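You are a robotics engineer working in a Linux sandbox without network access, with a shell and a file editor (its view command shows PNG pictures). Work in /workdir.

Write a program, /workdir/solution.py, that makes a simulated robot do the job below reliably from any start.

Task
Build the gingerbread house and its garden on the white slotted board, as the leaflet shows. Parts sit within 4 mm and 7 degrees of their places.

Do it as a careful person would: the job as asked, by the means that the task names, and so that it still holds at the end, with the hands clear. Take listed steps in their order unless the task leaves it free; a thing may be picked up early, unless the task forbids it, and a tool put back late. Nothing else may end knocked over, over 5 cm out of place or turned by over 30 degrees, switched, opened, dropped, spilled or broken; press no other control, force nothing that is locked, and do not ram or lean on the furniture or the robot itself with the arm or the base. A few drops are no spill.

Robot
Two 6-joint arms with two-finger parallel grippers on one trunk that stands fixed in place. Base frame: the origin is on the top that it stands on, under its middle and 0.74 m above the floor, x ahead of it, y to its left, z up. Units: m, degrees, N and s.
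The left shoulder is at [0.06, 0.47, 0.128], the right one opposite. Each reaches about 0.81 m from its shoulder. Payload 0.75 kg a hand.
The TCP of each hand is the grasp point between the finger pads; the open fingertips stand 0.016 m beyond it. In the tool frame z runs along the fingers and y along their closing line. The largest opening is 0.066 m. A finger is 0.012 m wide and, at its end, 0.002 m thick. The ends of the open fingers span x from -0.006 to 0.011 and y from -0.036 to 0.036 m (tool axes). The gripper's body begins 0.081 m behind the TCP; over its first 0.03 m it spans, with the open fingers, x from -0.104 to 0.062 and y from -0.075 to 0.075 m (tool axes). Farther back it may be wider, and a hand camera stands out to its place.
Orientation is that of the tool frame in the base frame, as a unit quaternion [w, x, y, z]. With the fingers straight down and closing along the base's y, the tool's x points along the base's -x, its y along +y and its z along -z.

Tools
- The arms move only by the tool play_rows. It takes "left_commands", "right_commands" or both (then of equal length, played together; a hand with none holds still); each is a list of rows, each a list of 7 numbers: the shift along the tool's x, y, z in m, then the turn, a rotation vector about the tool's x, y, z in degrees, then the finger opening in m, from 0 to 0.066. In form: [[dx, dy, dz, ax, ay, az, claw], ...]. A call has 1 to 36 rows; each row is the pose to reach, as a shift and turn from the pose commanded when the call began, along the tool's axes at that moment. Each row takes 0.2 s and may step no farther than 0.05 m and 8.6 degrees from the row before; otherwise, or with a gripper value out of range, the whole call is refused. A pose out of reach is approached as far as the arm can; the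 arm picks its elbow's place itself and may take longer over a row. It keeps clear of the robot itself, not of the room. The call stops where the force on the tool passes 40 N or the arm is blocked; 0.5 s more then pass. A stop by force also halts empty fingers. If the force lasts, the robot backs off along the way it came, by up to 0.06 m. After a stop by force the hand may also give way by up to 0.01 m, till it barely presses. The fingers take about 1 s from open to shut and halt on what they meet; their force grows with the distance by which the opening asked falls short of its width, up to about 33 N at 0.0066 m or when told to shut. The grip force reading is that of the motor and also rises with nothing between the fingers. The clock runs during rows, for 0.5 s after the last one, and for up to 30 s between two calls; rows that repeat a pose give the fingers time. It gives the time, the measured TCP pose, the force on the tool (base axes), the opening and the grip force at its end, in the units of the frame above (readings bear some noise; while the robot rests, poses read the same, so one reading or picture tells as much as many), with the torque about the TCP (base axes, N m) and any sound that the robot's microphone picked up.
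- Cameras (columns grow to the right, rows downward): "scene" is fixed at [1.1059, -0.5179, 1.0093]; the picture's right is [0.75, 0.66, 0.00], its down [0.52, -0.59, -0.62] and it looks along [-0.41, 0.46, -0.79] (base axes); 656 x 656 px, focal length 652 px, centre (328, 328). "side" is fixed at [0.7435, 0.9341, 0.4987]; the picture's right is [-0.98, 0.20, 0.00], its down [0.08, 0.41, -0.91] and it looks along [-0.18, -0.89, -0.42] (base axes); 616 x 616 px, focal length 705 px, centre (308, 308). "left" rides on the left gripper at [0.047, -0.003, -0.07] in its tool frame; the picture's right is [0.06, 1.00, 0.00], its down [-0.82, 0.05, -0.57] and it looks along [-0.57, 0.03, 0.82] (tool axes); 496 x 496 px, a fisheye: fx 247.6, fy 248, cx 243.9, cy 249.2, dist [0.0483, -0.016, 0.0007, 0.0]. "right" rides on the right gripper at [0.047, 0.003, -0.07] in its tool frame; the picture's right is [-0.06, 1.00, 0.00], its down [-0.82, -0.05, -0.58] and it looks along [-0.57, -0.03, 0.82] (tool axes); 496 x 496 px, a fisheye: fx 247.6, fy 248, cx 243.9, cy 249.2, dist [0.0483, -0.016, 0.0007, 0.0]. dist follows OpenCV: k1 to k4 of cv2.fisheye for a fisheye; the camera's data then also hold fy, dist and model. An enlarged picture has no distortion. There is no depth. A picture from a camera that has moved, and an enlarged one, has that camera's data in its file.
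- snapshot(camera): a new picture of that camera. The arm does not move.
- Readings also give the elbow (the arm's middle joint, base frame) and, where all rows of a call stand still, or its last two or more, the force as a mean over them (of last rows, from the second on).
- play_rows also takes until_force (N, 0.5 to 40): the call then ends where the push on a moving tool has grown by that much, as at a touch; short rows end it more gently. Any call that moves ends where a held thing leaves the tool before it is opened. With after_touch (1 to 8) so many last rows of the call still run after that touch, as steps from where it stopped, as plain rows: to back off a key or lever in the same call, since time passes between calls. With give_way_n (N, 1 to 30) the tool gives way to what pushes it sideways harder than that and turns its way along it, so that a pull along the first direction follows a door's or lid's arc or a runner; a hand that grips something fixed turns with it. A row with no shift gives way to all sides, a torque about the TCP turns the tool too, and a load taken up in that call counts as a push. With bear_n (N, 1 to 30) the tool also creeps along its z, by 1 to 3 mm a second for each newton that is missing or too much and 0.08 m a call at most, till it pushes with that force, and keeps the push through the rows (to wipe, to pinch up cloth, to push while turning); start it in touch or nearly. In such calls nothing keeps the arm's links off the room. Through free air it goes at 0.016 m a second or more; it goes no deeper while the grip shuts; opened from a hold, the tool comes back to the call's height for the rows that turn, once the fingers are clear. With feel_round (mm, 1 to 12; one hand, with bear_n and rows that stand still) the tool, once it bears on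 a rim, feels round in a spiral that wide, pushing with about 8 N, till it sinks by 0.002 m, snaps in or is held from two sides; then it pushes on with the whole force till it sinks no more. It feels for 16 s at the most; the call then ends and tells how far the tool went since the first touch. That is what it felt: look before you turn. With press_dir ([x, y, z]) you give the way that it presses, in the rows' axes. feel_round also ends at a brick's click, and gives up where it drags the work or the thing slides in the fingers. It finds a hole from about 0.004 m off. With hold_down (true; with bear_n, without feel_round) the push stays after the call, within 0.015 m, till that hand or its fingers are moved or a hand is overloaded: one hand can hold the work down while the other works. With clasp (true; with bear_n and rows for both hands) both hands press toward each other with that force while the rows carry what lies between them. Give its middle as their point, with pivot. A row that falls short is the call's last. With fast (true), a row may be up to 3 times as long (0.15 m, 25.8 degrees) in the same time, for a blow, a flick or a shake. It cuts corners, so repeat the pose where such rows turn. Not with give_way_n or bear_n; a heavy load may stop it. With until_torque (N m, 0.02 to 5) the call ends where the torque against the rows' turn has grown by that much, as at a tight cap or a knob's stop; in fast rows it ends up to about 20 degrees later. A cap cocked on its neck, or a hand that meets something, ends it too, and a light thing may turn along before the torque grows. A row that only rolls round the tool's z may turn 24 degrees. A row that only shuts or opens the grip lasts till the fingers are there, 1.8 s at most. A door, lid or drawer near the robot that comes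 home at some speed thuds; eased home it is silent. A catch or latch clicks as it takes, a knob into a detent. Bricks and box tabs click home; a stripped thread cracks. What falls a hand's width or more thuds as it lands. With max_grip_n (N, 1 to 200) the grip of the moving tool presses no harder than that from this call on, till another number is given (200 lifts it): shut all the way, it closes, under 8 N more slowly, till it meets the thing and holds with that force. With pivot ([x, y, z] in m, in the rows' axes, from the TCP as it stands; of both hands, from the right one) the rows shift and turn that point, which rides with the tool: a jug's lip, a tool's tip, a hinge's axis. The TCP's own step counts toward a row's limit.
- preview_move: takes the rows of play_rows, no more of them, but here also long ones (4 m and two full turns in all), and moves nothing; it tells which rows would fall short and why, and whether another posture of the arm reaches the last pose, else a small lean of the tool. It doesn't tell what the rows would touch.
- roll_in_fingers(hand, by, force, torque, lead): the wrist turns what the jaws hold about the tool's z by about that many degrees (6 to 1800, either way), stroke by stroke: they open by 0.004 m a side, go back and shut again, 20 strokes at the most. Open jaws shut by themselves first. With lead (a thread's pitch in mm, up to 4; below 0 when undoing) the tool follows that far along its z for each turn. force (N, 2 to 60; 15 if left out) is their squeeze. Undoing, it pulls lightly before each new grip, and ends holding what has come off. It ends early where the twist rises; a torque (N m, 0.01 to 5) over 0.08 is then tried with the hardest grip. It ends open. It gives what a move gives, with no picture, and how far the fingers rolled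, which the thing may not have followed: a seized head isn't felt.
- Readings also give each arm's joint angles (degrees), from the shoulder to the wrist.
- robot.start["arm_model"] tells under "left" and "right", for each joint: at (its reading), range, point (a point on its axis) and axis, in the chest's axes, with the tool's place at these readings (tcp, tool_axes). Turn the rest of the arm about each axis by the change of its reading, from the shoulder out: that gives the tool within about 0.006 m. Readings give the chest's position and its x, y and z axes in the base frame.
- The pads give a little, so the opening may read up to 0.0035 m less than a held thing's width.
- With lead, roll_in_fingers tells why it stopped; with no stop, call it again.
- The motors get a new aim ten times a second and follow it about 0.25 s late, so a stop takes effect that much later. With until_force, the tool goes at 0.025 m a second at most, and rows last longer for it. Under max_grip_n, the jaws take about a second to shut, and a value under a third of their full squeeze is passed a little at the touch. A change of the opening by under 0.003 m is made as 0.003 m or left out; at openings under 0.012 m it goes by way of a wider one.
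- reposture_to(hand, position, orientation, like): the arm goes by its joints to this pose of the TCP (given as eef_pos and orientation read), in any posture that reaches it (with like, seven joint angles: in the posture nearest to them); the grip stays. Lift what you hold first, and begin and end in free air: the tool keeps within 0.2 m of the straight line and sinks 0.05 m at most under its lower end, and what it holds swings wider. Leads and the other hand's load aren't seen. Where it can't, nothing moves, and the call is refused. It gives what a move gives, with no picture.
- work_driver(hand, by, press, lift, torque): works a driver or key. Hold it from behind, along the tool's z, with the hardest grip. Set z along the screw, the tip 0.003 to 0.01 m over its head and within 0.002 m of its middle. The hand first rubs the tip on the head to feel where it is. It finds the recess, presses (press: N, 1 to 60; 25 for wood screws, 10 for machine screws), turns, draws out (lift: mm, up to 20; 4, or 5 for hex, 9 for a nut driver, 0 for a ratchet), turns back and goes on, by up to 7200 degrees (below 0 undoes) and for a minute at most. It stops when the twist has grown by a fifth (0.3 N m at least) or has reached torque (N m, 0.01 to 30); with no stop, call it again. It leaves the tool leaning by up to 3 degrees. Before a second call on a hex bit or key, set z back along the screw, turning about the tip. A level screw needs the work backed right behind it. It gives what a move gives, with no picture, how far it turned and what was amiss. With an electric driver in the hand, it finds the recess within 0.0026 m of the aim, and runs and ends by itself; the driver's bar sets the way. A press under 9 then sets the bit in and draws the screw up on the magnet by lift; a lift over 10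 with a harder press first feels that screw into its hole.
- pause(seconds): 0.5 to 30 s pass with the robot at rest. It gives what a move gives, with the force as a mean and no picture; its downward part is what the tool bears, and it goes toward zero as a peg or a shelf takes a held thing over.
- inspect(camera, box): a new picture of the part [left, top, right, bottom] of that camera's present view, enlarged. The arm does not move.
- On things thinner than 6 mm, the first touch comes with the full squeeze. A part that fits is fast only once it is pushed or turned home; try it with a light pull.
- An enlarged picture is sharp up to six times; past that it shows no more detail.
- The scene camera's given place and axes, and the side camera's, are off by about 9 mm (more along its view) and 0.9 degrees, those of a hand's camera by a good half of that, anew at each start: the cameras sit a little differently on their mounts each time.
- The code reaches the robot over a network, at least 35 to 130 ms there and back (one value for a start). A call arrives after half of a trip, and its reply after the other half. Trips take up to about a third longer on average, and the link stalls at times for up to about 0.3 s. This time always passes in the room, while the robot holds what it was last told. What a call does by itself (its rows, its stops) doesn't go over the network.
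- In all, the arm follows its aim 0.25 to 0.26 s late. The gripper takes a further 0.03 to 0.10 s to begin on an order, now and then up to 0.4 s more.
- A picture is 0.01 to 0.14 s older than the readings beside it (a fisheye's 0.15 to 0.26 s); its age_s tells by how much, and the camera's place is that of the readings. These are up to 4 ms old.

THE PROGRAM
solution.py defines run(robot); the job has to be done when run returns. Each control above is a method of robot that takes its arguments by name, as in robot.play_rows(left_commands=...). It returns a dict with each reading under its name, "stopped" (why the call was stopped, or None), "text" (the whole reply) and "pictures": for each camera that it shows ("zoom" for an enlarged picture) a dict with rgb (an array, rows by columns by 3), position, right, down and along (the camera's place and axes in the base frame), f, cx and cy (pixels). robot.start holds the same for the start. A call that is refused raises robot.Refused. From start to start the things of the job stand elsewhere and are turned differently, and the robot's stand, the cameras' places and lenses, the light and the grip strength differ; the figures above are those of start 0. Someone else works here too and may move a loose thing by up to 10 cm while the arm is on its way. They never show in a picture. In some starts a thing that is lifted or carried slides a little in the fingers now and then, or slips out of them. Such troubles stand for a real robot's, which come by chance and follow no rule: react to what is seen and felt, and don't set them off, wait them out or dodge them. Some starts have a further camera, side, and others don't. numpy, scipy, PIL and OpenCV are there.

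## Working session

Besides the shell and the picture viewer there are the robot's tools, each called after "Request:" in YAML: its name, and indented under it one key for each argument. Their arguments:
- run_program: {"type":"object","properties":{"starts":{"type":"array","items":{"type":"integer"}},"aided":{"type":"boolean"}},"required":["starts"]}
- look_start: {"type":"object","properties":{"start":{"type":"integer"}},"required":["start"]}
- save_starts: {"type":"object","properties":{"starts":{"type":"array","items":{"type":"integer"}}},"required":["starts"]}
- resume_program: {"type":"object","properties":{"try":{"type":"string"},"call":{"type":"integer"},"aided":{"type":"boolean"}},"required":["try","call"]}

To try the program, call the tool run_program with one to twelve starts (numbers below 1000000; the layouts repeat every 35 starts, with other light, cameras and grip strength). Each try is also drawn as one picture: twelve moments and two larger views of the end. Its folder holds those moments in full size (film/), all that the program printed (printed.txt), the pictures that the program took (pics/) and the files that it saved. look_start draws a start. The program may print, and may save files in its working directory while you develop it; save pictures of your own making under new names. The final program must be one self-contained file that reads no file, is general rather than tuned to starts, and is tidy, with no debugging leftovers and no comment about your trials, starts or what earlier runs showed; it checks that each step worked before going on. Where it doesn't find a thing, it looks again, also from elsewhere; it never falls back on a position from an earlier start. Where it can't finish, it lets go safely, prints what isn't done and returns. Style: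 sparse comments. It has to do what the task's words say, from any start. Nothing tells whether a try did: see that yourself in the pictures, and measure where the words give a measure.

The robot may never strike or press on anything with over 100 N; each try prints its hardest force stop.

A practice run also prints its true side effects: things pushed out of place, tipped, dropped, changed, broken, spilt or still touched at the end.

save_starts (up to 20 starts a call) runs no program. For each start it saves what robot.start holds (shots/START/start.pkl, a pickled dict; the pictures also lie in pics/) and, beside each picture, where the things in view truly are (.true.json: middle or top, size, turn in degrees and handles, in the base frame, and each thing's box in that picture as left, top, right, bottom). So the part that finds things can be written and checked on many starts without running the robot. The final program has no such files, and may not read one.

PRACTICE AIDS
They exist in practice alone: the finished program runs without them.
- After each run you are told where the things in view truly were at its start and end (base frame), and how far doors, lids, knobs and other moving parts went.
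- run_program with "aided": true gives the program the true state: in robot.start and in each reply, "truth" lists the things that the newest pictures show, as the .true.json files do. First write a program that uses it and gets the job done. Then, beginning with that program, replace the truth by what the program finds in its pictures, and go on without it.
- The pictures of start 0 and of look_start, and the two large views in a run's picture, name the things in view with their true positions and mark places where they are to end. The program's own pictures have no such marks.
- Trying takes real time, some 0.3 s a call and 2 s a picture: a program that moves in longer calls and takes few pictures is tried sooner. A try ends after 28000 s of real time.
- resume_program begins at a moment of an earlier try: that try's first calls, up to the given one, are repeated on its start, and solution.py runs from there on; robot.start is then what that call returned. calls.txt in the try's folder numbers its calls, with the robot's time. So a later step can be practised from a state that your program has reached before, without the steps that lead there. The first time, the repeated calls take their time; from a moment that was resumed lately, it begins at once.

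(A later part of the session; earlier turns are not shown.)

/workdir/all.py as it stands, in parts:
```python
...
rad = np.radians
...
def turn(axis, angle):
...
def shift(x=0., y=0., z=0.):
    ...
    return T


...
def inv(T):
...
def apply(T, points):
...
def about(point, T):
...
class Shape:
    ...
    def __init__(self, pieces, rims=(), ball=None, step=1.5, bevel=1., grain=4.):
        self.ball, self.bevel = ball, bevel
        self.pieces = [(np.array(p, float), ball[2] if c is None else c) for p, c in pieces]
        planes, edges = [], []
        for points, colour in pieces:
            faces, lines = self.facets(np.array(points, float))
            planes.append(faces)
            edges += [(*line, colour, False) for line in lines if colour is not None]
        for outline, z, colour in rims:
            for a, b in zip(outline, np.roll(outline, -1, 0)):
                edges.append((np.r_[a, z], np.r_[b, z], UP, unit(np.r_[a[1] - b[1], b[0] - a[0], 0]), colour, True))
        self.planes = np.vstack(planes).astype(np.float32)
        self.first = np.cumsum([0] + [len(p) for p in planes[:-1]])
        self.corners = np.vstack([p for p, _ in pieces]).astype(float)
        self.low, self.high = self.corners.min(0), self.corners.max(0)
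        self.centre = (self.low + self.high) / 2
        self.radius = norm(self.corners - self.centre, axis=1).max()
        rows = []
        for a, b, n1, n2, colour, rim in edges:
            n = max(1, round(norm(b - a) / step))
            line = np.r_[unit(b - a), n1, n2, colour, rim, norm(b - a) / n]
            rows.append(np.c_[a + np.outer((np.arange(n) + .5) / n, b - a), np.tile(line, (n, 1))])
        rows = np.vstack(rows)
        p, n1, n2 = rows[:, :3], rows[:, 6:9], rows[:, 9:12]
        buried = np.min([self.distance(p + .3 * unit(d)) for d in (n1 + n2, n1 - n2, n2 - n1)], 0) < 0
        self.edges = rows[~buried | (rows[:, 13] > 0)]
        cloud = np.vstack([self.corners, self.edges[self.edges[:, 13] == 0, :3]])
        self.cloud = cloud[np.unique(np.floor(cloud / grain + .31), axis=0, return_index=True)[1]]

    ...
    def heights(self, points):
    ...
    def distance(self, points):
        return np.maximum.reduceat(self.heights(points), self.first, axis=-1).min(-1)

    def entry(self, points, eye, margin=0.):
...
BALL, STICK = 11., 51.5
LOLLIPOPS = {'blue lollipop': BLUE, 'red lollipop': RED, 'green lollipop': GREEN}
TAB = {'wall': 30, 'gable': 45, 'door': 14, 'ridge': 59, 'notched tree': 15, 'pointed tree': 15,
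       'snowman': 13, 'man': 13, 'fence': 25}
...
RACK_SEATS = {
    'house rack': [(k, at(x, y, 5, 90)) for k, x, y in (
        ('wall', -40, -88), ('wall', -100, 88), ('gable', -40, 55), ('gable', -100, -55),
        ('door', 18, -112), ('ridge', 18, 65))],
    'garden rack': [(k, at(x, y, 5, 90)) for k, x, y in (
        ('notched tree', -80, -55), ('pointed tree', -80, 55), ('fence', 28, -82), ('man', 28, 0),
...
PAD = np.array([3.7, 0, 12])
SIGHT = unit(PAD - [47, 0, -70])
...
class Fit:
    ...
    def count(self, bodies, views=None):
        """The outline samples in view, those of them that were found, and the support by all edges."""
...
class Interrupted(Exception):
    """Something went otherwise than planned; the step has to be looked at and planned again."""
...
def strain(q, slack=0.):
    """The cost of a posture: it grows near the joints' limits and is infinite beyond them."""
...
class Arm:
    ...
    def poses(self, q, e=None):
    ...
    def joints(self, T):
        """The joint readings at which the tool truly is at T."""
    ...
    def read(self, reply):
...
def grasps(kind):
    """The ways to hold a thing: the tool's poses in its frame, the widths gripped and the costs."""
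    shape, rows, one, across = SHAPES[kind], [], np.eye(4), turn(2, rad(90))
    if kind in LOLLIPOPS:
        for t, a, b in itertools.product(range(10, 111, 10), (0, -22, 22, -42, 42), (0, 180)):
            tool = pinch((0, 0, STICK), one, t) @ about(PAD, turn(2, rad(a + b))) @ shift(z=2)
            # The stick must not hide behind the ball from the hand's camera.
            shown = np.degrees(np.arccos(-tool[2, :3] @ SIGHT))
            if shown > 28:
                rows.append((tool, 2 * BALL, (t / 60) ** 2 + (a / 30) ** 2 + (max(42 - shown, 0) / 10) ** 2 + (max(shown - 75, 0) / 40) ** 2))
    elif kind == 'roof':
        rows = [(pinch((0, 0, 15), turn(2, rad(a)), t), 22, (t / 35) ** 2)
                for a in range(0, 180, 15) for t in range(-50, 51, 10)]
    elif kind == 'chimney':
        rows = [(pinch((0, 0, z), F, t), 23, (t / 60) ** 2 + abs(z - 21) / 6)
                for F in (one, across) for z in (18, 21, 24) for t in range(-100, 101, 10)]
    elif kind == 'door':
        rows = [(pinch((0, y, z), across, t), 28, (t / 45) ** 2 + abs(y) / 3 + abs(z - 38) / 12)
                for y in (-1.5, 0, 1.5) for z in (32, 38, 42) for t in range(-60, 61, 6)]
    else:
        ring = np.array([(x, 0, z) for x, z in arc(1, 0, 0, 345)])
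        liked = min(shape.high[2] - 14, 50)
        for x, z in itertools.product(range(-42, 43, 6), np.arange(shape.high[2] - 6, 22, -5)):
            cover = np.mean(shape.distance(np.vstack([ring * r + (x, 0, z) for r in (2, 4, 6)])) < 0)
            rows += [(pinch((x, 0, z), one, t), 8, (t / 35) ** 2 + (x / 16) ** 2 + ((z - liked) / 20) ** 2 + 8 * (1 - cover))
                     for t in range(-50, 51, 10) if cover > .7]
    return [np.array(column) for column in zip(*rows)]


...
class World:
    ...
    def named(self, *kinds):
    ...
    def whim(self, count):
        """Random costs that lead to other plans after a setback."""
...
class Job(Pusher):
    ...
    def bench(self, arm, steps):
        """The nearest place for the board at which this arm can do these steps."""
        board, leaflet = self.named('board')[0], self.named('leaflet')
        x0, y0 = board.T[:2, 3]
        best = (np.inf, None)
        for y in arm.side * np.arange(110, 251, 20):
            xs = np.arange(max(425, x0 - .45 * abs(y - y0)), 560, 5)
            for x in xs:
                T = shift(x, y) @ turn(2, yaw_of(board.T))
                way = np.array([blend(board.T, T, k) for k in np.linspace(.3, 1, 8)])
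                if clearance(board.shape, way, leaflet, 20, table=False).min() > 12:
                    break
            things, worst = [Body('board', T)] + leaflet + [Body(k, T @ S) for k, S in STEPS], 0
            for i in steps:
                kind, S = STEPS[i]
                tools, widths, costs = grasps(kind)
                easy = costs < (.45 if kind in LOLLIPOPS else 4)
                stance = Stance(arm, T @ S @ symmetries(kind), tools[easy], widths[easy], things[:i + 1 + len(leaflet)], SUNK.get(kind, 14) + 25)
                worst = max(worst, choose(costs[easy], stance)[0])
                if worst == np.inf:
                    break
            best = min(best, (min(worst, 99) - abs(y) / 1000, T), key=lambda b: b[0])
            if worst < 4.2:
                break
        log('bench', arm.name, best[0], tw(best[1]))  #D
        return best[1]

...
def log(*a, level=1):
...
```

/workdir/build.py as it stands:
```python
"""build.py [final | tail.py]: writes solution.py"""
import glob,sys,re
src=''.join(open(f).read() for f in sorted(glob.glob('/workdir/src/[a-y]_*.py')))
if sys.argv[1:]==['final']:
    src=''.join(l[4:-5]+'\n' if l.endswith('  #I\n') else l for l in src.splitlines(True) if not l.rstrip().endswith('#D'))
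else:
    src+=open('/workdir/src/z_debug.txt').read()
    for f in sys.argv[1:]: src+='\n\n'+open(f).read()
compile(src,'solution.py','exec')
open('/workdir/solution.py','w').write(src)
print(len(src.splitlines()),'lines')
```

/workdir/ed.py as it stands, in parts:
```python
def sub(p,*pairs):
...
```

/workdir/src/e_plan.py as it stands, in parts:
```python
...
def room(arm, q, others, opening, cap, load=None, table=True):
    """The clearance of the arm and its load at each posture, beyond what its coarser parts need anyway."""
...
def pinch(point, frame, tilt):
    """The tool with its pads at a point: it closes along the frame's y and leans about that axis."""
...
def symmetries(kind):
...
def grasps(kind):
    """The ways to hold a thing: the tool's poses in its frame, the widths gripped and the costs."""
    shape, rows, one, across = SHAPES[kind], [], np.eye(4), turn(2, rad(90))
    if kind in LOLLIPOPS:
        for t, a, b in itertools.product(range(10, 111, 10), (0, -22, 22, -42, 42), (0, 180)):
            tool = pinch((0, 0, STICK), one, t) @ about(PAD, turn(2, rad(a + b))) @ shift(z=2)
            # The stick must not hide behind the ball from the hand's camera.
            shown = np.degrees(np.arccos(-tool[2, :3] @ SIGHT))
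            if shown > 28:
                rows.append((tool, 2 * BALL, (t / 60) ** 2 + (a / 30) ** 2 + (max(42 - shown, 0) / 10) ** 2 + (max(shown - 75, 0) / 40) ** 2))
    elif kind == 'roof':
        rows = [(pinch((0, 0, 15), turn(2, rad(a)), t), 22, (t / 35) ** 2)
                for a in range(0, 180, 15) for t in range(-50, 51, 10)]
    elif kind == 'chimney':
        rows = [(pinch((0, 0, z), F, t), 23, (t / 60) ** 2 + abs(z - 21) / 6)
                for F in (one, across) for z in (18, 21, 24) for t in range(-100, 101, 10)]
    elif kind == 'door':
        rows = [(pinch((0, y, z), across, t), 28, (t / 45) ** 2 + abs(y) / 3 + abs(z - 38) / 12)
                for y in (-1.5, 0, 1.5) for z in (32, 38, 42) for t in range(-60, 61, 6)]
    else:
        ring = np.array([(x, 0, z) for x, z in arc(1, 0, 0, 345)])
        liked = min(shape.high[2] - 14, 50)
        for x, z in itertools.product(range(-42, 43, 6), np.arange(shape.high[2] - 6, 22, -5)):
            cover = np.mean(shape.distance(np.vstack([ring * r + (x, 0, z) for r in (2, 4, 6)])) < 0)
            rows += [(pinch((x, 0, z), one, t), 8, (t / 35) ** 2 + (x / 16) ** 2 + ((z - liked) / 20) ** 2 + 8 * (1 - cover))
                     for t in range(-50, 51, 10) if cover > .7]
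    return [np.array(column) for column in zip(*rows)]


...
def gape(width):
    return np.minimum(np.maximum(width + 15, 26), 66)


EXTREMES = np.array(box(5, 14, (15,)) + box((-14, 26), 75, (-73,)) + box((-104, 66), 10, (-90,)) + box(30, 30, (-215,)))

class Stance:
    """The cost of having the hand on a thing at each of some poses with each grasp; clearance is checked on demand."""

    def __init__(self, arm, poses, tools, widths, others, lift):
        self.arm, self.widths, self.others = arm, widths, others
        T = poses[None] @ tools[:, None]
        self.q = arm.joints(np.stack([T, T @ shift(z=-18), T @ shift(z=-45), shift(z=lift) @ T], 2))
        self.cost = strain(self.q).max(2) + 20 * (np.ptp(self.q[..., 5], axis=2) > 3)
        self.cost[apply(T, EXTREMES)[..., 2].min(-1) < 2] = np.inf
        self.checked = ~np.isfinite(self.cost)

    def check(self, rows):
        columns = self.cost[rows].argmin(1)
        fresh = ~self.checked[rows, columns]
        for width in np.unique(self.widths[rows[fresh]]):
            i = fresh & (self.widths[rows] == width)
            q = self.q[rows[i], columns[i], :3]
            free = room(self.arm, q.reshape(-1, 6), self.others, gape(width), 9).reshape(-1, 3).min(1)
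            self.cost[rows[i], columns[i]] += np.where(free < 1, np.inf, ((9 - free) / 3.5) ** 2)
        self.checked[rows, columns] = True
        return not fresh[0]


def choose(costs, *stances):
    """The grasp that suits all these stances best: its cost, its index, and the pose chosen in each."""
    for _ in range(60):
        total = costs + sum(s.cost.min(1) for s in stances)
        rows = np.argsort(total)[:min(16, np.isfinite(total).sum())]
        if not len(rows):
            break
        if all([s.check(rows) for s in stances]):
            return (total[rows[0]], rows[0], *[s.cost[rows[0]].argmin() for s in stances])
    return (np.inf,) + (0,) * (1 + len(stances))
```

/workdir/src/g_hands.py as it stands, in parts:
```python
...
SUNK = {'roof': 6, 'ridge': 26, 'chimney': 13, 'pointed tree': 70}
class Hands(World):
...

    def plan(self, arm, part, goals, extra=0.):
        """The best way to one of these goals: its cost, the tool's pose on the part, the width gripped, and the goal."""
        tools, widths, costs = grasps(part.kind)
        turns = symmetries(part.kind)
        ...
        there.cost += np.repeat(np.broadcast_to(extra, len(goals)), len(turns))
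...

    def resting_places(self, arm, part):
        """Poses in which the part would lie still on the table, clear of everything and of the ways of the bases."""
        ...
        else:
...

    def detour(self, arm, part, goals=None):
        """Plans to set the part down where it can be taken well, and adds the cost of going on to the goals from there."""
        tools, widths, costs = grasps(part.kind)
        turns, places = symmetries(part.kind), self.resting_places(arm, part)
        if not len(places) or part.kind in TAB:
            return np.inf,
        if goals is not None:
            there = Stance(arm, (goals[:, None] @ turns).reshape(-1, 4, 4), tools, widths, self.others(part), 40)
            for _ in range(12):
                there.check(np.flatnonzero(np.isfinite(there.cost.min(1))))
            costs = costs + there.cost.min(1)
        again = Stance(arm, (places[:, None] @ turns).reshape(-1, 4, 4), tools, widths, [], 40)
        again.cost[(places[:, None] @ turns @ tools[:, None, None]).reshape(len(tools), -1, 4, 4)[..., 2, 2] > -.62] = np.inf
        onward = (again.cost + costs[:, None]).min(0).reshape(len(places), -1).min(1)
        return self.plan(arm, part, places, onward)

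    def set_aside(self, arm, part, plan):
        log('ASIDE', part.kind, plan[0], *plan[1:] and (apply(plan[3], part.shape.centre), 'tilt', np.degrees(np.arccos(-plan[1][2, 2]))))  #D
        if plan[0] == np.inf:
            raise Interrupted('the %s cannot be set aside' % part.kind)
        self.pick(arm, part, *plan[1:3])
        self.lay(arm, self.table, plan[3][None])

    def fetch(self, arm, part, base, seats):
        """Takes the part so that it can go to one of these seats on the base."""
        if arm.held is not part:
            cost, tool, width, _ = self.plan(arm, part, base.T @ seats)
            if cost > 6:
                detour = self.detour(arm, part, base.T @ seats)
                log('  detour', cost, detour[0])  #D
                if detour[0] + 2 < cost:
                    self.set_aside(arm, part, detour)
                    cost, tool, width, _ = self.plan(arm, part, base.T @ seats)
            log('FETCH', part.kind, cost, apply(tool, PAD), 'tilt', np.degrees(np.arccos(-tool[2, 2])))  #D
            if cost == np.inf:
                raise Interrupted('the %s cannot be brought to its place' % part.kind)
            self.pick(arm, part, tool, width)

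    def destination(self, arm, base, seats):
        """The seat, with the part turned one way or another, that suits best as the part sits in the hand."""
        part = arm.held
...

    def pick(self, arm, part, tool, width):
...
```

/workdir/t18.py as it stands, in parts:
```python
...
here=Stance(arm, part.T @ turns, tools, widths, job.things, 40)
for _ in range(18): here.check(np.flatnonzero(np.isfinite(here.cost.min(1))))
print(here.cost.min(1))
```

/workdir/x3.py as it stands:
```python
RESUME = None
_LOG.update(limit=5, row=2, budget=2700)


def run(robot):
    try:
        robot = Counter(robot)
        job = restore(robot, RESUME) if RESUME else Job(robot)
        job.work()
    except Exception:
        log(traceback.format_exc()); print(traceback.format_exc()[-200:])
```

```bash
cd /workdir && cat ed.py && cp -r src src_bak3 && python3 - <<'E'
from ed import *
sub('e_plan',"""        for t, a, b in itertools.product(range(10, 111, 10), (0, -22, 22, -42, 42), (0, 180)):
            tool = pinch((0, 0, STICK), one, t) @ about(PAD, turn(2, rad(a + b))) @ shift(z=2)
            # The stick must not hide behind the ball from the hand's camera.
            shown = np.degrees(np.arccos(-tool[2, :3] @ SIGHT))
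            if shown > 28:
                rows.append((tool, 2 * BALL, (t / 60) ** 2 + (a / 30) ** 2 + (max(42 - shown, 0) / 10) ** 2 + (max(shown - 75, 0) / 40) ** 2))
""","""        for t, a, b, depth in itertools.product(range(10, 121, 10), (0, -22, 22, -42, 42, -62, 62), (0, 180), (2, -2, -5)):
            tool = pinch((0, 0, STICK), one, t) @ about(PAD, turn(2, rad(a + b))) @ shift(z=depth)
            # The stick must not hide behind the ball from the hand's camera.
            shown = np.degrees(np.arccos(-tool[2, :3] @ SIGHT))
            cost = (t / 60) ** 2 + (a / 25) ** 2 + (max(42 - shown, 0) / 10) ** 2 + (max(shown - 75, 0) / 40) ** 2
            if shown > 28 and (t > 50 or depth == 2 and abs(a) < 50):
                rows.append((tool, 2 * BALL, cost + (2 - depth) ** 2 / 2.5))
""")
sub('e_plan',"""                for F in (one, across) for z in (18, 21, 24) for t in range(-100, 101, 10)]
""","""                for F in (one, across) for z in (18, 21, 24) for t in range(-100, 101, 10)]
        rows += [(pinch((0, 0, 16.5), turn(0, rad(a)), t), 33, 10) for a in (90, -90) for t in range(0, 180, 10)]
""")
sub('e_plan',"np.maximum(width + 15, 26)","np.maximum(width + 12, 26)")
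s=open('src/e_plan.py').read()
s=s[:s.index('class Stance')]+'''class Stance:
    """The cost of having the hand on a part with each grasp at each of some poses; clearance is checked on demand."""

    def __init__(self, arm, kind, poses, others, lift=40, wanted=True):
        self.arm, self.others, self.lift = arm, others, lift
        self.tools, self.widths, _ = grasps(kind)
        self.poses = (poses[:, None] @ symmetries(kind)).reshape(-1, 4, 4)
        self.cost = np.full((len(self.tools), len(self.poses)), np.inf)
        lowest = functools.reduce(np.minimum, (self.tools @ np.r_[p, 1] @ self.poses[:, 2].T for p in EXTREMES))
        pairs = np.argwhere((lowest > 1.5) & np.reshape(wanted, (-1, 1)))
        for chunk in np.array_split(pairs, len(pairs) // 3000 + 1):
            q = self.postures(*chunk.T)
            self.cost[tuple(chunk.T)] = strain(q).max(1) + 20 * (np.ptp(q[..., 5], axis=1) > 3)
        self.unchecked, self.bias = np.isfinite(self.cost), 0.

    def postures(self, rows, columns):
        T = self.poses[columns] @ self.tools[rows]
        return self.arm.joints(np.stack([T, T @ shift(z=-18), T @ shift(z=-45), shift(z=self.lift) @ T], 1))

    def check(self, rows, columns):
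        """Adds the cost of narrowness to these entries and tells if the first had it already. The rest grow dearer."""
        fresh = self.unchecked[rows, columns]
        for width in np.unique(self.widths[rows[fresh]]):
            i = fresh & (self.widths[rows] == width)
            q = self.postures(rows[i], columns[i])[:, :3]
            free = room(self.arm, q.reshape(-1, 6), self.others, gape(width), 9).reshape(-1, 3).min(1)
            self.cost[rows[i], columns[i]] += np.where(free < 1, np.inf, ((9 - free) / 3.5) ** 2) - self.bias
        self.unchecked[rows, columns] = False
        self.cost += .12 * self.unchecked
        self.bias += .12
        return not fresh[0]

    def by_grasp(self):
        for _ in range(16):
            self.check(np.arange(len(self.cost)), self.cost.argmin(1))
        return np.where(self.unchecked, np.inf, self.cost).min(1)

    def by_pose(self, costs, count):
        """For each of the given poses, the least cost of taking the part there."""
        for _ in range(12):
            total = (self.cost.T + costs).reshape(count, -1)
            self.check(*np.divmod(total.argmin(1) + np.arange(count) * total.shape[1], len(costs))[::-1])
        return (np.where(self.unchecked, np.inf, self.cost).T + costs).reshape(count, -1).min(1)


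def choose(costs, *stances):
    """The grasp that suits all these stances best: its cost, its index, and the pose chosen in each."""
    for _ in range(150):
        total = costs + sum(s.cost.min(1) for s in stances)
        rows = np.argsort(total)[:min(24, np.isfinite(total).sum())]
        if not len(rows):
            break
        if all([s.check(rows, s.cost[rows].argmin(1)) for s in stances]):
            return (total[rows[0]], rows[0], *[s.cost[rows[0]].argmin() for s in stances])
    return (np.inf,) + (0,) * (1 + len(stances))
'''
open('src/e_plan.py','w').write(s)

s=open('src/g_hands.py').read()
a=s.index("    def plan(self"); b=s.index("    def resting_places")
s=s[:a]+'''    def plan(self, arm, part, goals, extra=0., care=1.):
        """The best way to one of these goals: its cost, the tool's pose on the part, the width gripped, and the goal."""
        tools, widths, costs = grasps(part.kind)
        turns, here = symmetries(part.kind), Stance(arm, part.kind, part.T[None], self.things)
        there = Stance(arm, part.kind, goals, self.others(part), SUNK.get(part.kind, 14) + 25, np.isfinite(here.by_grasp()))
        there.cost += np.repeat(np.broadcast_to(extra, len(goals)), len(turns))
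        cost, g, i, j = choose(care * costs + self.whim(len(costs)), here, there)
        return cost, turns[i] @ tools[g], widths[g], there.poses[j] @ inv(turns[i])

'''+s[b:]
a=s.index("    def detour(self"); b=s.index("    def destination")
s=s[:a]+'''    def detour(self, arm, part, goals=None):
        """Plans to put the part down where it can be taken anew, and adds the cost of going on to the goals from there."""
        others, costs, best = self.others(part), grasps(part.kind)[2], (np.inf,)
        stations = [(self.table, self.resting_places(arm, part), .3, 0)] if part.kind not in TAB else []
        if goals is not None:
            onward = costs + Stance(arm, part.kind, goals, others).by_grasp()
            stations += [(rack, np.array(self.seats(rack, part.kind)), 1, 3) for rack in self.named(*RACK_SEATS)]
        for base, seats, care, toll in stations:
            if len(seats):
                again = Stance(arm, part.kind, base.T @ seats, others, wanted=costs < 6)
                rest = 25 + again.by_pose(costs, len(seats))
                if goals is not None:
                    rest = np.minimum(rest, again.by_pose(onward, len(seats)))
                best = min(best, (*self.plan(arm, part, base.T @ seats, rest + toll, care), base), key=lambda b: b[0])
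        return best

    def set_aside(self, arm, part, plan):
        log('ASIDE', part.kind, plan[0], *plan[1:] and (plan[4].kind, apply(plan[3], part.shape.centre), 'tilt', np.degrees(np.arccos(-plan[1][2, 2])), apply(plan[1], PAD)))  #D
        if plan[0] == np.inf:
            raise Interrupted('the %s cannot be set aside' % part.kind)
        _, tool, width, pose, base = plan
        self.pick(arm, part, tool, width)
        (self.lay if base is self.table else self.fit_in)(arm, base, (inv(base.T) @ pose)[None])

    def fetch(self, arm, part, base, seats):
        """Takes the part so that it can go to one of these seats on the base, after putting it down elsewhere if need be."""
        for toll in (1, 4, 9, np.inf):
            if arm.held is part:
                return
            cost, tool, width, _ = self.plan(arm, part, base.T @ seats)
            detour = self.detour(arm, part, base.T @ seats) if cost > 6 + toll else (np.inf,)
            log('FETCH', part.kind, cost, detour[0], apply(tool, PAD), 'tilt', np.degrees(np.arccos(-tool[2, 2])))  #D
            if detour[0] + toll < cost:
                self.set_aside(arm, part, detour)
            elif cost < np.inf:
                return self.pick(arm, part, tool, width)
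            else:
                break
        raise Interrupted('the %s cannot be brought to its place' % part.kind)

'''+s[b:]
open('src/g_hands.py','w').write(s)
sub('i_job',"""                tools, widths, costs = grasps(kind)
                easy = costs < (.45 if kind in LOLLIPOPS else 4)
                stance = Stance(arm, T @ S @ symmetries(kind), tools[easy], widths[easy], things[:i + 1 + len(leaflet)], SUNK.get(kind, 14) + 25)
                worst = max(worst, choose(costs[easy], stance)[0])
""","""                costs = grasps(kind)[2]
                stance = Stance(arm, kind, (T @ S)[None], things[:i + 1 + len(leaflet)], SUNK.get(kind, 14) + 25, costs < 4)
                worst = max(worst, choose(costs, stance)[0])
""")
E
cat > simall.sh <<'E'
#!/bin/bash
# simall.sh cp... : dry runs, two at a time
printf '%s\n' "$@" | xargs -P2 -I{} sh -c 'python3 sim.py {} > v/sim_$(echo {} | tr "/" "_").txt 2>&1'
for a in "$@"; do grep -h -E "${G:-=====|rows|Error|Interrupted:|Awkward:|Failed:|TOUCH|ASIDE|FETCH.*(lolli|chim)|bench}" v/sim_$(echo $a | tr "/" "_").txt | sed -E 's/ +/ /g; s/ lollipop//; s/\. / /g; s/\[ /[/g' | cut -c1-110; done
E
chmod +x simall.sh; time ./simall.sh runs/018_start*/cp_survey.pkl
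```

```text
def sub(p,*pairs):
    p='/workdir/'+p; s=open(p).read()
    for a,b in zip(pairs[::2],pairs[1::2]):
        assert s.count(a)==1,(p,a,s.count(a)); s=s.replace(a,b)
    open(p,'w').write(s)
def between(p,a,b,new):
    p='/workdir/'+p; s=open(p).read(); assert s.count(a)==1,(a,s.count(a)); i=s.index(a); j=s.index(b,i+1) if b else len(s)
    open(p,'w').write(s[:i]+new+s[j:])
===== runs/018_start107/cp_survey.pkl
 4 bench right 3.83 [435 -190 0 0 0 94.3]
 11 bench left 3.38 [425 170 0 0 0 94.3]
 19 FETCH chimney 0.39 [0 0 21.] tilt 0.00
 22 ASIDE blue inf [250 240 7.33] tilt 10.00
dev.Interrupted: the blue cannot be set aside
rows [1379] [194, 169, 161]
===== runs/018_start108/cp_survey.pkl
 4 bench right 2.71 [431.9 -170 0 0 0 92.4]
 16 bench left 3.28 [425 210 0 0 0 92.4]
 18 ASIDE red inf [250 290 7.33] tilt 10.00
dev.Interrupted: the red cannot be set aside
rows [0] [0, 0, 0]
===== runs/018_start109/cp_survey.pkl
 5 bench right 3.55 [435 -190 0 0 0 86.4]
 14 bench left 2.41 [425 210 0 0 0 86.4]
 26 FETCH chimney 0.39 [0 0 21.] tilt 0.00
 28 ASIDE red 4.63 [260 220 7.33] tilt 80.00
 31 ASIDE green 5.22 [260 300 7.33] tilt 80.00
 42 ASIDE blue 12.57 [600 320 7.33] tilt 90.00
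 43 FETCH blue inf [-0.35 0 49.53] tilt 10.00
dev.Interrupted: the blue cannot be brought to its place
rows [2407] [231, 154, 240]
===== runs/018_start110/cp_survey.pkl
 3 bench right 3.33 [443.7 -170 0 0 0 89.8]
 14 bench left 2.92 [446.7 230 0 0 0 89.8]
 17 ASIDE red 6.47 [280 340 7.33] tilt 80.00
 19 ASIDE green 12.54 [290 520 7.33] tilt 80.00
 30 FETCH chimney 0.39 [0 0 21.] tilt 0.00
 38 ASIDE blue 17.14 [600 340 7.33] tilt 100.00
 40 FETCH blue inf [-0.35 0 49.53] tilt 10.00
dev.Interrupted: the blue cannot be brought to its place
rows [2209] [199, 205, 216]
===== runs/018_start114/cp_survey.pkl
 4 bench right 3.11 [436.7 -170 0 0 0 90 ]
 17 bench left 98.75 [483.7 250 0 0 0 90 ]
 19 ASIDE red inf [300 340 7.33] tilt 10.00
dev.Interrupted: the red cannot be set aside
rows [0] [0, 0, 0]
===== runs/018_start121/cp_survey.pkl
 4 bench right 2.90 [431.9 -170 0 0 0 86 ]
 17 bench left 2.37 [452.6 250 0 0 0 86 ]
 19 ASIDE blue 6.59 [290 320 7.33] tilt 80.00
 21 ASIDE red inf [290 400 7.33] tilt 10.00
dev.Interrupted: the red cannot be set aside
rows [85] [0, 0, 0]
===== runs/018_start122/cp_survey.pkl
 4 bench right 2.65 [427.5 -190 0 0 0 89.8]
 15 bench left 2.48 [448.6 210 0 0 0 89.8]
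 17 ASIDE red inf [270 300 7.33] tilt 10.00
dev.Interrupted: the red cannot be set aside
rows [0] [0, 0, 0]
===== runs/018_start123/cp_survey.pkl
 4 bench right 3.27 [425 -170 0 0 0 94.1]
 16 bench left 3.05 [430 190 0 0 0 94.1]
 19 ASIDE blue 7.17 [290 380 7.33] tilt 70.00
 21 ASIDE red 10.92 [300 460 7.33] tilt 80.00
 24 ASIDE chimney 4.74 [260 -280 12.] tilt 90.00
 32 ASIDE chimney 3.55 [260 -280 12.] tilt 80.00
 33 FETCH chimney inf [0 0 18.] tilt 100.00
dev.Interrupted: the chimney cannot be brought to its place
rows [1559] [209, 156, 175]
===== runs/018_start124/cp_survey.pkl
 3 bench right 3.89 [445 -150 0 -0 -0 -166.3]
 6 bench left 3.42 [465 130 0 -0 -0 -166.3]
 8 ASIDE red 7.11 [280 310 7.33] tilt 80.00
 19 FETCH chimney 0.54 [0 0 21.] tilt 10.00
 22 ASIDE blue 5.90 [290 400 7.33] tilt 70.00
 24 ASIDE green 6.32 [290 520 7.33] tilt 70.00
 33 FETCH blue 6.13 [1.67 -0.45 50.5 ] tilt 60.00
 37 FETCH red 6.12 [1.73 -0 50.5 ] tilt 60.00
 38 FETCH green 2.93 [1.53 -0 50.21] tilt 50.00
rows [3350] [4, 3, 5]
===== runs/018_start125/cp_survey.pkl
 3 bench right 3.75 [455 -170 0 -0 -0 -167.2]
 10 bench left 3.36 [475 190 0 -0 -0 -167.2]
 11 ASIDE blue 7.74 [250 270 7.33] tilt 90.00
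 13 ASIDE red inf [290 360 7.33] tilt 10.00
dev.Interrupted: the red cannot be set aside
rows [73] [0, 0, 0]
===== runs/018_start127/cp_survey.pkl
 0 bench right 2.69 [452.6 -110 0 0 0 8.7]
 13 bench left 2.83 [456.3 190 0 0 0 8.7]
 15 ASIDE blue inf [300 340 7.33] tilt 10.00
dev.Interrupted: the blue cannot be set aside
rows [0] [0, 0, 0]
===== runs/018_start130/cp_survey.pkl
 2 bench right 3.60 [433.8 -150 0 0 0 86.6]
 11 bench left 2.41 [426.2 210 0 0 0 86.6]
 13 ASIDE green 6.72 [290 300 7.33] tilt 80.00
 21 FETCH chimney inf [0 0 18.] tilt 100.00
dev.Interrupted: the chimney cannot be brought to its place
rows [1358] [151, 186, 192]Traceback (most recent call last):
  File "<stdin>", line 2, in <module>
  File "/workdir/ed.py", line 2, in sub
    p='/workdir/'+p; s=open(p).read()
                       ~~~~^^^
FileNotFoundError: [Errno 2] No such file or directory: '/workdir/e_plan'

real	2m47.207s
user	5m3.633s
sys	0m9.157s
```

```bash
cd /workdir && cat > ed.py <<'E'
def _p(p): return '/workdir/'+(p if '.' in p else 'src/%s.py'%p)
def sub(p,*pairs):
    p=_p(p); s=open(p).read()
    for a,b in zip(pairs[::2],pairs[1::2]):
        assert s.count(a)==1,(p,a,s.count(a)); s=s.replace(a,b)
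    open(p,'w').write(s)
def between(p,a,b,new):
    p=_p(p); s=open(p).read(); assert s.count(a)==1,(a,s.count(a)); i=s.index(a); j=s.index(b,i+1) if b else len(s)
    open(p,'w').write(s[:i]+new+s[j:])
E
cat > p.py <<'E'
from ed import *
between('e_plan',"        for t, a, b in itertools.product(range(10, 111","    elif kind == 'roof'","""        for t, a, b, depth in itertools.product(range(10, 121, 10), (0, -22, 22, -42, 42, -62, 62), (0, 180), (2, -2, -5)):
            tool = pinch((0, 0, STICK), one, t) @ about(PAD, turn(2, rad(a + b))) @ shift(z=depth)
            # The stick must not hide behind the ball from the hand's camera.
            shown = np.degrees(np.arccos(-tool[2, :3] @ SIGHT))
            cost = (t / 60) ** 2 + (a / 25) ** 2 + (max(42 - shown, 0) / 10) ** 2 + (max(shown - 75, 0) / 40) ** 2
            if shown > 28 and (t > 50 or depth == 2 and abs(a) < 50):
                rows.append((tool, 2 * BALL, cost + (2 - depth) ** 2 / 2.5))
""")
sub('e_plan',"""                for F in (one, across) for z in (18, 21, 24) for t in range(-100, 101, 10)]
""","""                for F in (one, across) for z in (18, 21, 24) for t in range(-100, 101, 10)]
        rows += [(pinch((0, 0, 16.5), turn(0, rad(a)), t), 33, 10) for a in (90, -90) for t in range(0, 180, 10)]
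""","np.maximum(width + 15, 26)","np.maximum(width + 12, 26)")
between('e_plan','class Stance',None,'''class Stance:
    """The cost of having the hand on a part with each grasp at each of some poses; clearance is checked on demand."""

    def __init__(self, arm, kind, poses, others, lift=40, wanted=True):
        self.arm, self.others, self.lift = arm, others, lift
        self.tools, self.widths, _ = grasps(kind)
        self.poses = (poses[:, None] @ symmetries(kind)).reshape(-1, 4, 4)
        self.cost = np.full((len(self.tools), len(self.poses)), np.inf)
        lowest = functools.reduce(np.minimum, (self.tools @ np.r_[p, 1] @ self.poses[:, 2].T for p in EXTREMES))
        pairs = np.argwhere((lowest > 1.5) & np.reshape(wanted, (-1, 1)))
        for chunk in np.array_split(pairs, len(pairs) // 3000 + 1):
            q = self.postures(*chunk.T)
            self.cost[tuple(chunk.T)] = strain(q).max(1) + 20 * (np.ptp(q[..., 5], axis=1) > 3)
        self.unchecked, self.bias = np.isfinite(self.cost), 0.

    def postures(self, rows, columns):
        T = self.poses[columns] @ self.tools[rows]
        return self.arm.joints(np.stack([T, T @ shift(z=-18), T @ shift(z=-45), shift(z=self.lift) @ T], 1))

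    def check(self, rows, columns):
        """Adds the cost of narrowness to these entries and tells if the first had it already. The rest grow dearer."""
        fresh = self.unchecked[rows, columns]
        for width in np.unique(self.widths[rows[fresh]]):
            i = fresh & (self.widths[rows] == width)
            q = self.postures(rows[i], columns[i])[:, :3]
            free = room(self.arm, q.reshape(-1, 6), self.others, gape(width), 9).reshape(-1, 3).min(1)
            self.cost[rows[i], columns[i]] += np.where(free < 1, np.inf, ((9 - free) / 3.5) ** 2) - self.bias
        self.unchecked[rows, columns] = False
        self.cost += .12 * self.unchecked
        self.bias += .12
        return not fresh[0]

    def by_grasp(self):
        for _ in range(16):
            self.check(np.arange(len(self.cost)), self.cost.argmin(1))
        return np.where(self.unchecked, np.inf, self.cost).min(1)

    def by_pose(self, costs, count):
        """For each of the given poses, the least cost of taking the part there."""
        for _ in range(12):
            total = (self.cost.T + costs).reshape(count, -1)
            self.check(*np.divmod(total.argmin(1) + np.arange(count) * total.shape[1], len(costs))[::-1])
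        return (np.where(self.unchecked, np.inf, self.cost).T + costs).reshape(count, -1).min(1)


def choose(costs, *stances):
    """The grasp that suits all these stances best: its cost, its index, and the pose chosen in each."""
    for _ in range(150):
        total = costs + sum(s.cost.min(1) for s in stances)
        rows = np.argsort(total)[:min(24, np.isfinite(total).sum())]
        if not len(rows):
            break
        if all([s.check(rows, s.cost[rows].argmin(1)) for s in stances]):
            return (total[rows[0]], rows[0], *[s.cost[rows[0]].argmin() for s in stances])
    return (np.inf,) + (0,) * (1 + len(stances))
''')
between('g_hands',"    def plan(self","    def resting_places",'''    def plan(self, arm, part, goals, extra=0., care=1.):
        """The best way to one of these goals: its cost, the tool's pose on the part, the width gripped, and the goal."""
        tools, widths, costs = grasps(part.kind)
        turns, here = symmetries(part.kind), Stance(arm, part.kind, part.T[None], self.things)
        there = Stance(arm, part.kind, goals, self.others(part), SUNK.get(part.kind, 14) + 25, np.isfinite(here.by_grasp()))
        there.cost += np.repeat(np.broadcast_to(extra, len(goals)), len(turns))
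        cost, g, i, j = choose(care * costs + self.whim(len(costs)), here, there)
        return cost, turns[i] @ tools[g], widths[g], there.poses[j] @ inv(turns[i])

''')
between('g_hands',"    def detour(self","    def destination",'''    def detour(self, arm, part, goals=None):
        """Plans to put the part down where it can be taken anew, and adds the cost of going on to the goals from there."""
        others, costs, best = self.others(part), grasps(part.kind)[2], (np.inf,)
        stations = [(self.table, self.resting_places(arm, part), .3, 0)] if part.kind not in TAB else []
        if goals is not None:
            onward = costs + Stance(arm, part.kind, goals, others).by_grasp()
            stations += [(rack, np.array(self.seats(rack, part.kind)), 1, 3) for rack in self.named(*RACK_SEATS)]
        for base, seats, care, toll in stations:
            if len(seats):
                again = Stance(arm, part.kind, base.T @ seats, others, wanted=costs < 6)
                rest = 25 + again.by_pose(costs, len(seats))
                if goals is not None:
                    rest = np.minimum(rest, again.by_pose(onward, len(seats)))
                best = min(best, (*self.plan(arm, part, base.T @ seats, rest + toll, care), base), key=lambda b: b[0])
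        return best

    def set_aside(self, arm, part, plan):
        log('ASIDE', part.kind, plan[0], *plan[1:] and (plan[4].kind, apply(plan[3], part.shape.centre), 'tilt', np.degrees(np.arccos(-plan[1][2, 2])), apply(plan[1], PAD)))  #D
        if plan[0] == np.inf:
            raise Interrupted('the %s cannot be set aside' % part.kind)
        _, tool, width, pose, base = plan
        self.pick(arm, part, tool, width)
        (self.lay if base is self.table else self.fit_in)(arm, base, (inv(base.T) @ pose)[None])

    def fetch(self, arm, part, base, seats):
        """Takes the part so that it can go to one of these seats on the base, after putting it down elsewhere if need be."""
        for toll in (1, 4, 9, np.inf):
            if arm.held is part:
                return
            cost, tool, width, _ = self.plan(arm, part, base.T @ seats)
            detour = self.detour(arm, part, base.T @ seats) if cost > 6 + toll else (np.inf,)
            log('FETCH', part.kind, cost, detour[0], apply(tool, PAD), 'tilt', np.degrees(np.arccos(-tool[2, 2])))  #D
            if detour[0] + toll < cost:
                self.set_aside(arm, part, detour)
            elif cost < np.inf:
                return self.pick(arm, part, tool, width)
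            else:
                break
        raise Interrupted('the %s cannot be brought to its place' % part.kind)

''')
between('i_job',"                tools, widths, costs = grasps(kind)","                if worst == np.inf","""                costs = grasps(kind)[2]
                stance = Stance(arm, kind, (T @ S)[None], things[:i + 1 + len(leaflet)], SUNK.get(kind, 14) + 25, costs < 4)
                worst = max(worst, choose(costs, stance)[0])
""")
E
python3 p.py && time G='=====|rows|Error|Interrupted:|Awkward:|Failed:|TOUCH|ASIDE|FETCH.*(lolli|chim)|bench left' ./simall.sh runs/018_start{107,109,114,122,123,130}/cp_survey.pkl
```

```text
===== runs/018_start107/cp_survey.pkl
 23 bench left 4.01 [425 150 0 0 0 94.3]
 62 FETCH chimney 1.11 inf [0 0 21.] tilt 0.00
 64 ASIDE blue 30.90 table [240 240 7.33] tilt 70.00 [-1.88 0 52.18]
 65 ASIDE red 31.00 table [290 340 7.33] tilt 60.00 [-1.73 0 52.5 ]
 87 FETCH blue inf 8.67 [-0.35 0 49.53] tilt 10.00
 87 ASIDE blue 8.67 garden rack [439.99 515.33 35.85] tilt 80.00 [1.97 -0 51.15]
 88 FETCH blue 1.81 inf [-0.68 0 49.62] tilt 20.00
 99 FETCH red 7.71 9.59 [1.82 -0.49 50.82] tilt 70.00
 107 FETCH green 8.40 11.07 [1.82 -0.49 50.82] tilt 70.00
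rows [3275] [2, 6, 5]
===== runs/018_start109/cp_survey.pkl
 31 bench left 2.45 [425 170 0 0 0 86.4]
 67 FETCH chimney 1.11 inf [0 0 21.] tilt 0.00
 69 ASIDE red 30.59 table [260 210 7.33] tilt 80.00 [1.97 -0 51.15]
 71 ASIDE green 31.00 table [260 290 7.33] tilt 60.00 [-1.73 0 52.5 ]
 87 FETCH blue inf 14.30 [-0.35 0 49.53] tilt 10.00
 87 ASIDE blue 14.30 garden rack [435.05 533.06 35.85] tilt 70.00 [1.82 0.49 50.82]
 88 FETCH blue 1.07 inf [-0.97 -0.26 49.77] tilt 30.00
 105 FETCH red 20.49 11.60 [-1.63 0.94 52.18] tilt 70.00
 105 ASIDE red 11.60 table [280 380 7.33] tilt 90.00 [-2 0 51.5]
 110 FETCH red 5.83 inf [1.48 -0.4 50.21] tilt 50.00
 126 FETCH green 9.44 9.91 [1.88 -0 50.82] tilt 70.00
rows [3409] [3, 6, 2]
===== runs/018_start114/cp_survey.pkl
 49 bench left 3.96 [483.7 250 0 0 0 90 ]
 52 ASIDE red 34.66 table [310 280 7.33] tilt 60.00 [-1.22 -1.22 52.5 ]
 55 ASIDE green 32.30 table [290 520 7.33] tilt 60.00 [-1.67 0.45 52.5 ]
 58 ASIDE chimney 28.32 table [290 -220 12.] tilt 90.00 [0 -0 18.]
 98 FETCH chimney inf 7.30 [0 0 18.] tilt 100.00
 98 ASIDE chimney 7.30 table [260 -340 12.] tilt 90.00 [0 0 16.5]
 98 FETCH chimney 2.09 inf [0 0 21.] tilt 50.00
 100 ASIDE blue 31.76 table [290 380 7.33] tilt 80.00 [1.97 -0 51.15]
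 123 FETCH blue inf 8.05 [-0.35 0 49.53] tilt 10.00
 123 ASIDE blue 8.05 garden rack [437.02 607.44 35.85] tilt 60.00 [1.73 -0 50.5 ]
 126 FETCH blue 1.04 inf [-0.34 -0.09 49.53] tilt 10.00
 147 FETCH red 8.22 10.62 [1.48 0.4 50.21] tilt 50.00
 163 FETCH green 10.31 8.08 [1.67 -0.45 50.5 ] tilt 60.00
 163 ASIDE green 8.08 garden rack [438.26 457.44 35.85] tilt 50.00 [1.53 -0 50.21]
 168 FETCH green 2.47 inf [-0.68 0 49.62] tilt 20.00
rows [3633] [3, 7, 5]
===== runs/018_start122/cp_survey.pkl
 26 bench left 2.43 [457.6 190 0 0 0 89.8]
 29 ASIDE red 35.97 table [290 520 7.33] tilt 60.00 [-1.73 0 52.5 ]
 32 ASIDE green 35.00 table [290 320 7.33] tilt 90.00 [-1.93 -0.52 51.5 ]
 34 FETCH chimney 1.22 inf [0 0 21.] tilt 10.00
 37 ASIDE blue 30.75 table [320 200 7.33] tilt 70.00 [-1.88 0 52.18]
 72 FETCH chimney 1.11 inf [0 0 21.] tilt 0.00
 98 FETCH blue inf 43.36 [-0.35 0 49.53] tilt 10.00
 98 ASIDE blue 43.36 table [290 420 7.33] tilt 120.00 [-4.33 0 49 ]
 114 FETCH blue inf 7.38 [-0.35 0 49.53] tilt 10.00
 114 ASIDE blue 7.38 garden rack [437.09 398.63 35.85] tilt 50.00 [1.48 0.4 50.21]
 118 FETCH blue 0.59 inf [-0.97 -0.26 49.77] tilt 30.00
 121 FETCH red 6.36 inf [1.33 -0.77 50.21] tilt 50.00
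 141 FETCH green 15.53 8.38 [-1.63 -0.94 52.18] tilt 70.00
 141 ASIDE green 8.38 garden rack [439.79 548.6 35.85] tilt 70.00 [1.63 0.94 50.82]
 144 FETCH green 2.23 inf [-0.68 0 49.62] tilt 20.00
rows [3683] [4, 0, 4]
===== runs/018_start123/cp_survey.pkl
 25 bench left 3.45 [435 170 0 0 0 94.1]
 27 ASIDE blue 31.53 table [290 520 7.33] tilt 60.00 [-1.73 0 52.5 ]
 31 ASIDE red 35.03 table [290 360 7.33] tilt 100.00 [-1.9 -0.51 51.15]
 34 ASIDE chimney 30.45 table [260 -340 12.] tilt 90.00 [0 -0 18.]
 77 FETCH chimney inf 4.24 [0 0 18.] tilt 100.00
 77 ASIDE chimney 4.24 table [260 -340 12.] tilt 60.00 [0 0 21.]
 78 FETCH chimney 2.04 inf [0 0 21.] tilt 50.00
 100 FETCH blue inf 8.16 [-0.35 0 49.53] tilt 10.00
 100 ASIDE blue 8.16 garden rack [448.65 459.96 35.85] tilt 50.00 [1.53 -0 50.21]
 103 FETCH blue 2.07 inf [-0.35 0 49.53] tilt 10.00
 107 FETCH red 6.10 inf [1.53 -0 50.21] tilt 50.00
 112 FETCH green 1.87 inf [-0.68 0 49.62] tilt 20.00
rows [3353] [0, 2, 4]
===== runs/018_start130/cp_survey.pkl
 27 bench left 3.19 [444.2 170 0 0 0 86.6]
 30 ASIDE green 31.61 table [300 320 7.33] tilt 70.00 [-1.82 0.49 52.18]
 76 FETCH chimney inf inf [0 0 18.] tilt 100.00
dev.Interrupted: the chimney cannot be brought to its place
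rows [1364] [109, 186, 192]
real	6m57.993s
user	12m28.770s
sys	0m23.121s
```

```bash
cd /workdir && python3 - <<'E'
from ed import *
sub('e_plan',"for t in range(-100, 101, 10)]","for t in range(-150, 151, 10)]")
E
(G='=====|rows|Error|Interrupted:|Awkward:|Failed:|TOUCH|ASIDE|FETCH.*(chim)|bench left' ./simall.sh runs/018_start130/cp_survey.pkl > v/A.txt &) ; python3 -m cProfile -o v/prof sim.py runs/018_start107/cp_survey.pkl > /dev/null; python3 -c "
import pstats; pstats.Stats('v/prof').sort_stats('cumtime').print_stats(28)" | cut -c1-130 | tail -32; cat v/A.txt
```

```text
   ncalls  tottime  percall  cumtime  percall filename:lineno(function)
    381/1    0.005    0.000  157.816  157.816 {built-in method builtins.exec}
        1    0.000    0.000  157.816  157.816 sim.py:1(<module>)
        1    0.000    0.000  156.416  156.416 /workdir/all.py:2194(work)
    14257    7.700    0.001  147.073    0.010 /workdir/all.py:1101(clearance)
     1494    0.224    0.000  146.619    0.098 /workdir/all.py:1116(room)
     1837    0.309    0.000  134.015    0.073 /workdir/all.py:1245(check)
       31    0.000    0.000  125.905    4.061 sim.py:18(<lambda>)
        2    0.000    0.000  122.397   61.198 /workdir/all.py:2180(build)
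       20    0.002    0.000  115.997    5.800 /workdir/all.py:2152(step)
   409584    1.127    0.000  108.925    0.000 /workdir/all.py:164(distance)
       21    0.001    0.000   85.313    4.063 /workdir/all.py:1644(fetch)
       46    0.007    0.000   82.546    1.794 /workdir/all.py:1590(plan)
       49    0.004    0.000   81.295    1.659 /workdir/all.py:1258(by_grasp)
   409584   59.805    0.000   59.805    0.000 {method 'reduceat' of 'numpy.ufunc' objects}
      117    0.037    0.000   48.675    0.416 /workdir/all.py:1271(choose)
        5    0.002    0.000   41.513    8.303 /workdir/all.py:1620(detour)
        2    0.009    0.005   30.506   15.253 /workdir/all.py:2119(bench)
   409584   27.055    0.000   28.665    0.000 /workdir/all.py:161(heights)
10718/10649    0.012    0.000   23.701    0.002 {built-in method builtins.min}
       29    0.000    0.000   23.689    0.817 /workdir/all.py:2163(<lambda>)
   502822    0.549    0.000   20.573    0.000 {method 'min' of 'numpy.ndarray' objects}
   562500   20.411    0.000   20.411    0.000 {method 'reduce' of 'numpy.ufunc' objects}
   423295   15.588    0.000   16.678    0.000 /workdir/all.py:47(apply)
       65    0.001    0.000   10.195    0.157 /workdir/all.py:1382(travel)
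        7    0.001    0.000    9.792    1.399 /workdir/all.py:2045(slide)
       65    0.033    0.001    8.989    0.138 /workdir/all.py:1135(route)
   379948    5.601    0.000    8.727    0.000 /workdir/all.py:39(inv)
```

```bash
cd /workdir && python3 - <<'E'
from ed import *
sub('a_geom',"""        return np.maximum.reduceat(self.heights(points), self.first, axis=-1).min(-1)
""","""        p = np.ones((4, points.size // 3), np.float32)
        p[:3] = points.reshape(-1, 3).T
        return functools.reduce(np.minimum, [(faces @ p).max(0) for faces in self.faces]).reshape(points.shape[:-1])
""","""        self.planes = np.vstack(planes).astype(np.float32)
""","""        self.faces = [faces.astype(np.float32) for faces in planes]
        self.planes = np.vstack(self.faces)
""")
sub('g_hands',"np.isfinite(here.by_grasp()))","np.isfinite(here.cost.min(1)))")
E
cat v/A.txt; python3 -m cProfile -o v/prof sim.py runs/018_start107/cp_survey.pkl | grep -E 'rows|ASIDE'; python3 -c "
import pstats; pstats.Stats('v/prof').sort_stats('tottime').print_stats(6)" | cut -c1-130 | tail -14
```

```text
===== runs/018_start130/cp_survey.pkl
 31 bench left 3.19 [444.2 170 0 0 0 86.6]
 34 ASIDE green 31.61 table [300 320 7.33] tilt 70.00 [-1.82 0.49 52.18]
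 82 FETCH chimney inf 9.26 [0 0 18.] tilt 150.00
 82 ASIDE chimney 9.26 table [260 -320 12.] tilt 130.00 [0 0 18.]
 82 FETCH chimney 4.63 inf [0 0 24.] tilt 60.00
 85 ASIDE blue 30.98 table [310 270 7.33] tilt 80.00 [1.97 -0 51.15]
 113 ASIDE blue 17.25 garden rack [451.98 534.46 35.85] tilt 80.00 [-1.9 -0.51 51.85]
 148 ASIDE green 8.05 garden rack [451.44 384.46 35.85] tilt 60.00 [1.67 -0.45 50.5 ]
rows [3583] [3, 6, 4]
  22  ASIDE blue lollipop 30.90 table [240.   240.     7.33] tilt 70.00 [-1.88  0.   52.18]
  23  ASIDE red lollipop 31.00 table [290.   340.     7.33] tilt 60.00 [-1.73  0.   52.5 ]
  33  ASIDE blue lollipop 8.67 garden rack [439.99 515.33  35.85] tilt 80.00 [ 1.97 -0.   51.15]
rows [3274] [2, 6, 5]
         22726342 function calls (22512300 primitive calls) in 53.665 seconds

   Ordered by: internal time
   List reduced from 2437 to 6 due to restriction <6>

   ncalls  tottime  percall  cumtime  percall filename:lineno(function)
   452262    9.706    0.000   10.750    0.000 /workdir/all.py:47(apply)
   437570    8.074    0.000   16.777    0.000 /workdir/all.py:165(distance)
  1496920    5.195    0.000    5.195    0.000 {method 'reduce' of 'numpy.ufunc' objects}
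    15238    5.138    0.000   43.381    0.003 /workdir/all.py:1104(clearance)
   406930    4.438    0.000    6.964    0.000 /workdir/all.py:39(inv)
```

```bash
cd /workdir && free -m; nproc; cat /sys/fs/cgroup/memory.max 2>/dev/null; ls -l --time-style=full-iso runs/018_*/rec001.pkl runs/018_*/cp_survey.pkl | awk '{print $7,$9}' | sort | cut -c1-8,19- | paste - - - ; df -h /workdir | tail -1; du -sh runs; sed -i 's/limit=5, row=2, budget=2700/limit=8, row=3, budget=6000/' x3.py; python3 build.py x3.py
```

```text
               total        used        free      shared  buff/cache   available
Mem:            3984         324        3604          13         282        3659
Swap:              0           0           0
2
21:49:38 runs/018_start108/rec001.pkl	21:49:43 runs/018_start110/rec001.pkl	21:49:45 runs/018_start109/rec001.pkl
21:49:46 runs/018_start121/rec001.pkl	21:50:31 runs/018_start124/rec001.pkl	21:50:34 runs/018_start127/rec001.pkl
21:50:35 runs/018_start130/rec001.pkl	21:50:37 runs/018_start107/rec001.pkl	21:50:55 runs/018_start108/cp_survey.pkl
21:51:22 runs/018_start110/cp_survey.pkl	21:51:22 runs/018_start122/rec001.pkl	21:51:29 runs/018_start109/cp_survey.pkl
21:51:29 runs/018_start123/rec001.pkl	21:51:30 runs/018_start114/rec001.pkl	21:51:31 runs/018_start125/rec001.pkl
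21:51:41 runs/018_start121/cp_survey.pkl	21:52:38 runs/018_start124/cp_survey.pkl	21:52:50 runs/018_start130/cp_survey.pkl
21:52:50 runs/018_start127/cp_survey.pkl	21:52:51 runs/018_start107/cp_survey.pkl	21:53:15 runs/018_start122/cp_survey.pkl
21:53:20 runs/018_start123/cp_survey.pkl	21:53:35 runs/018_start125/cp_survey.pkl	21:54:04 runs/018_start114/cp_survey.pkl
/dev/vda        252G  3.9G   78G   5% /
2.0G	runs
2325 lines
```

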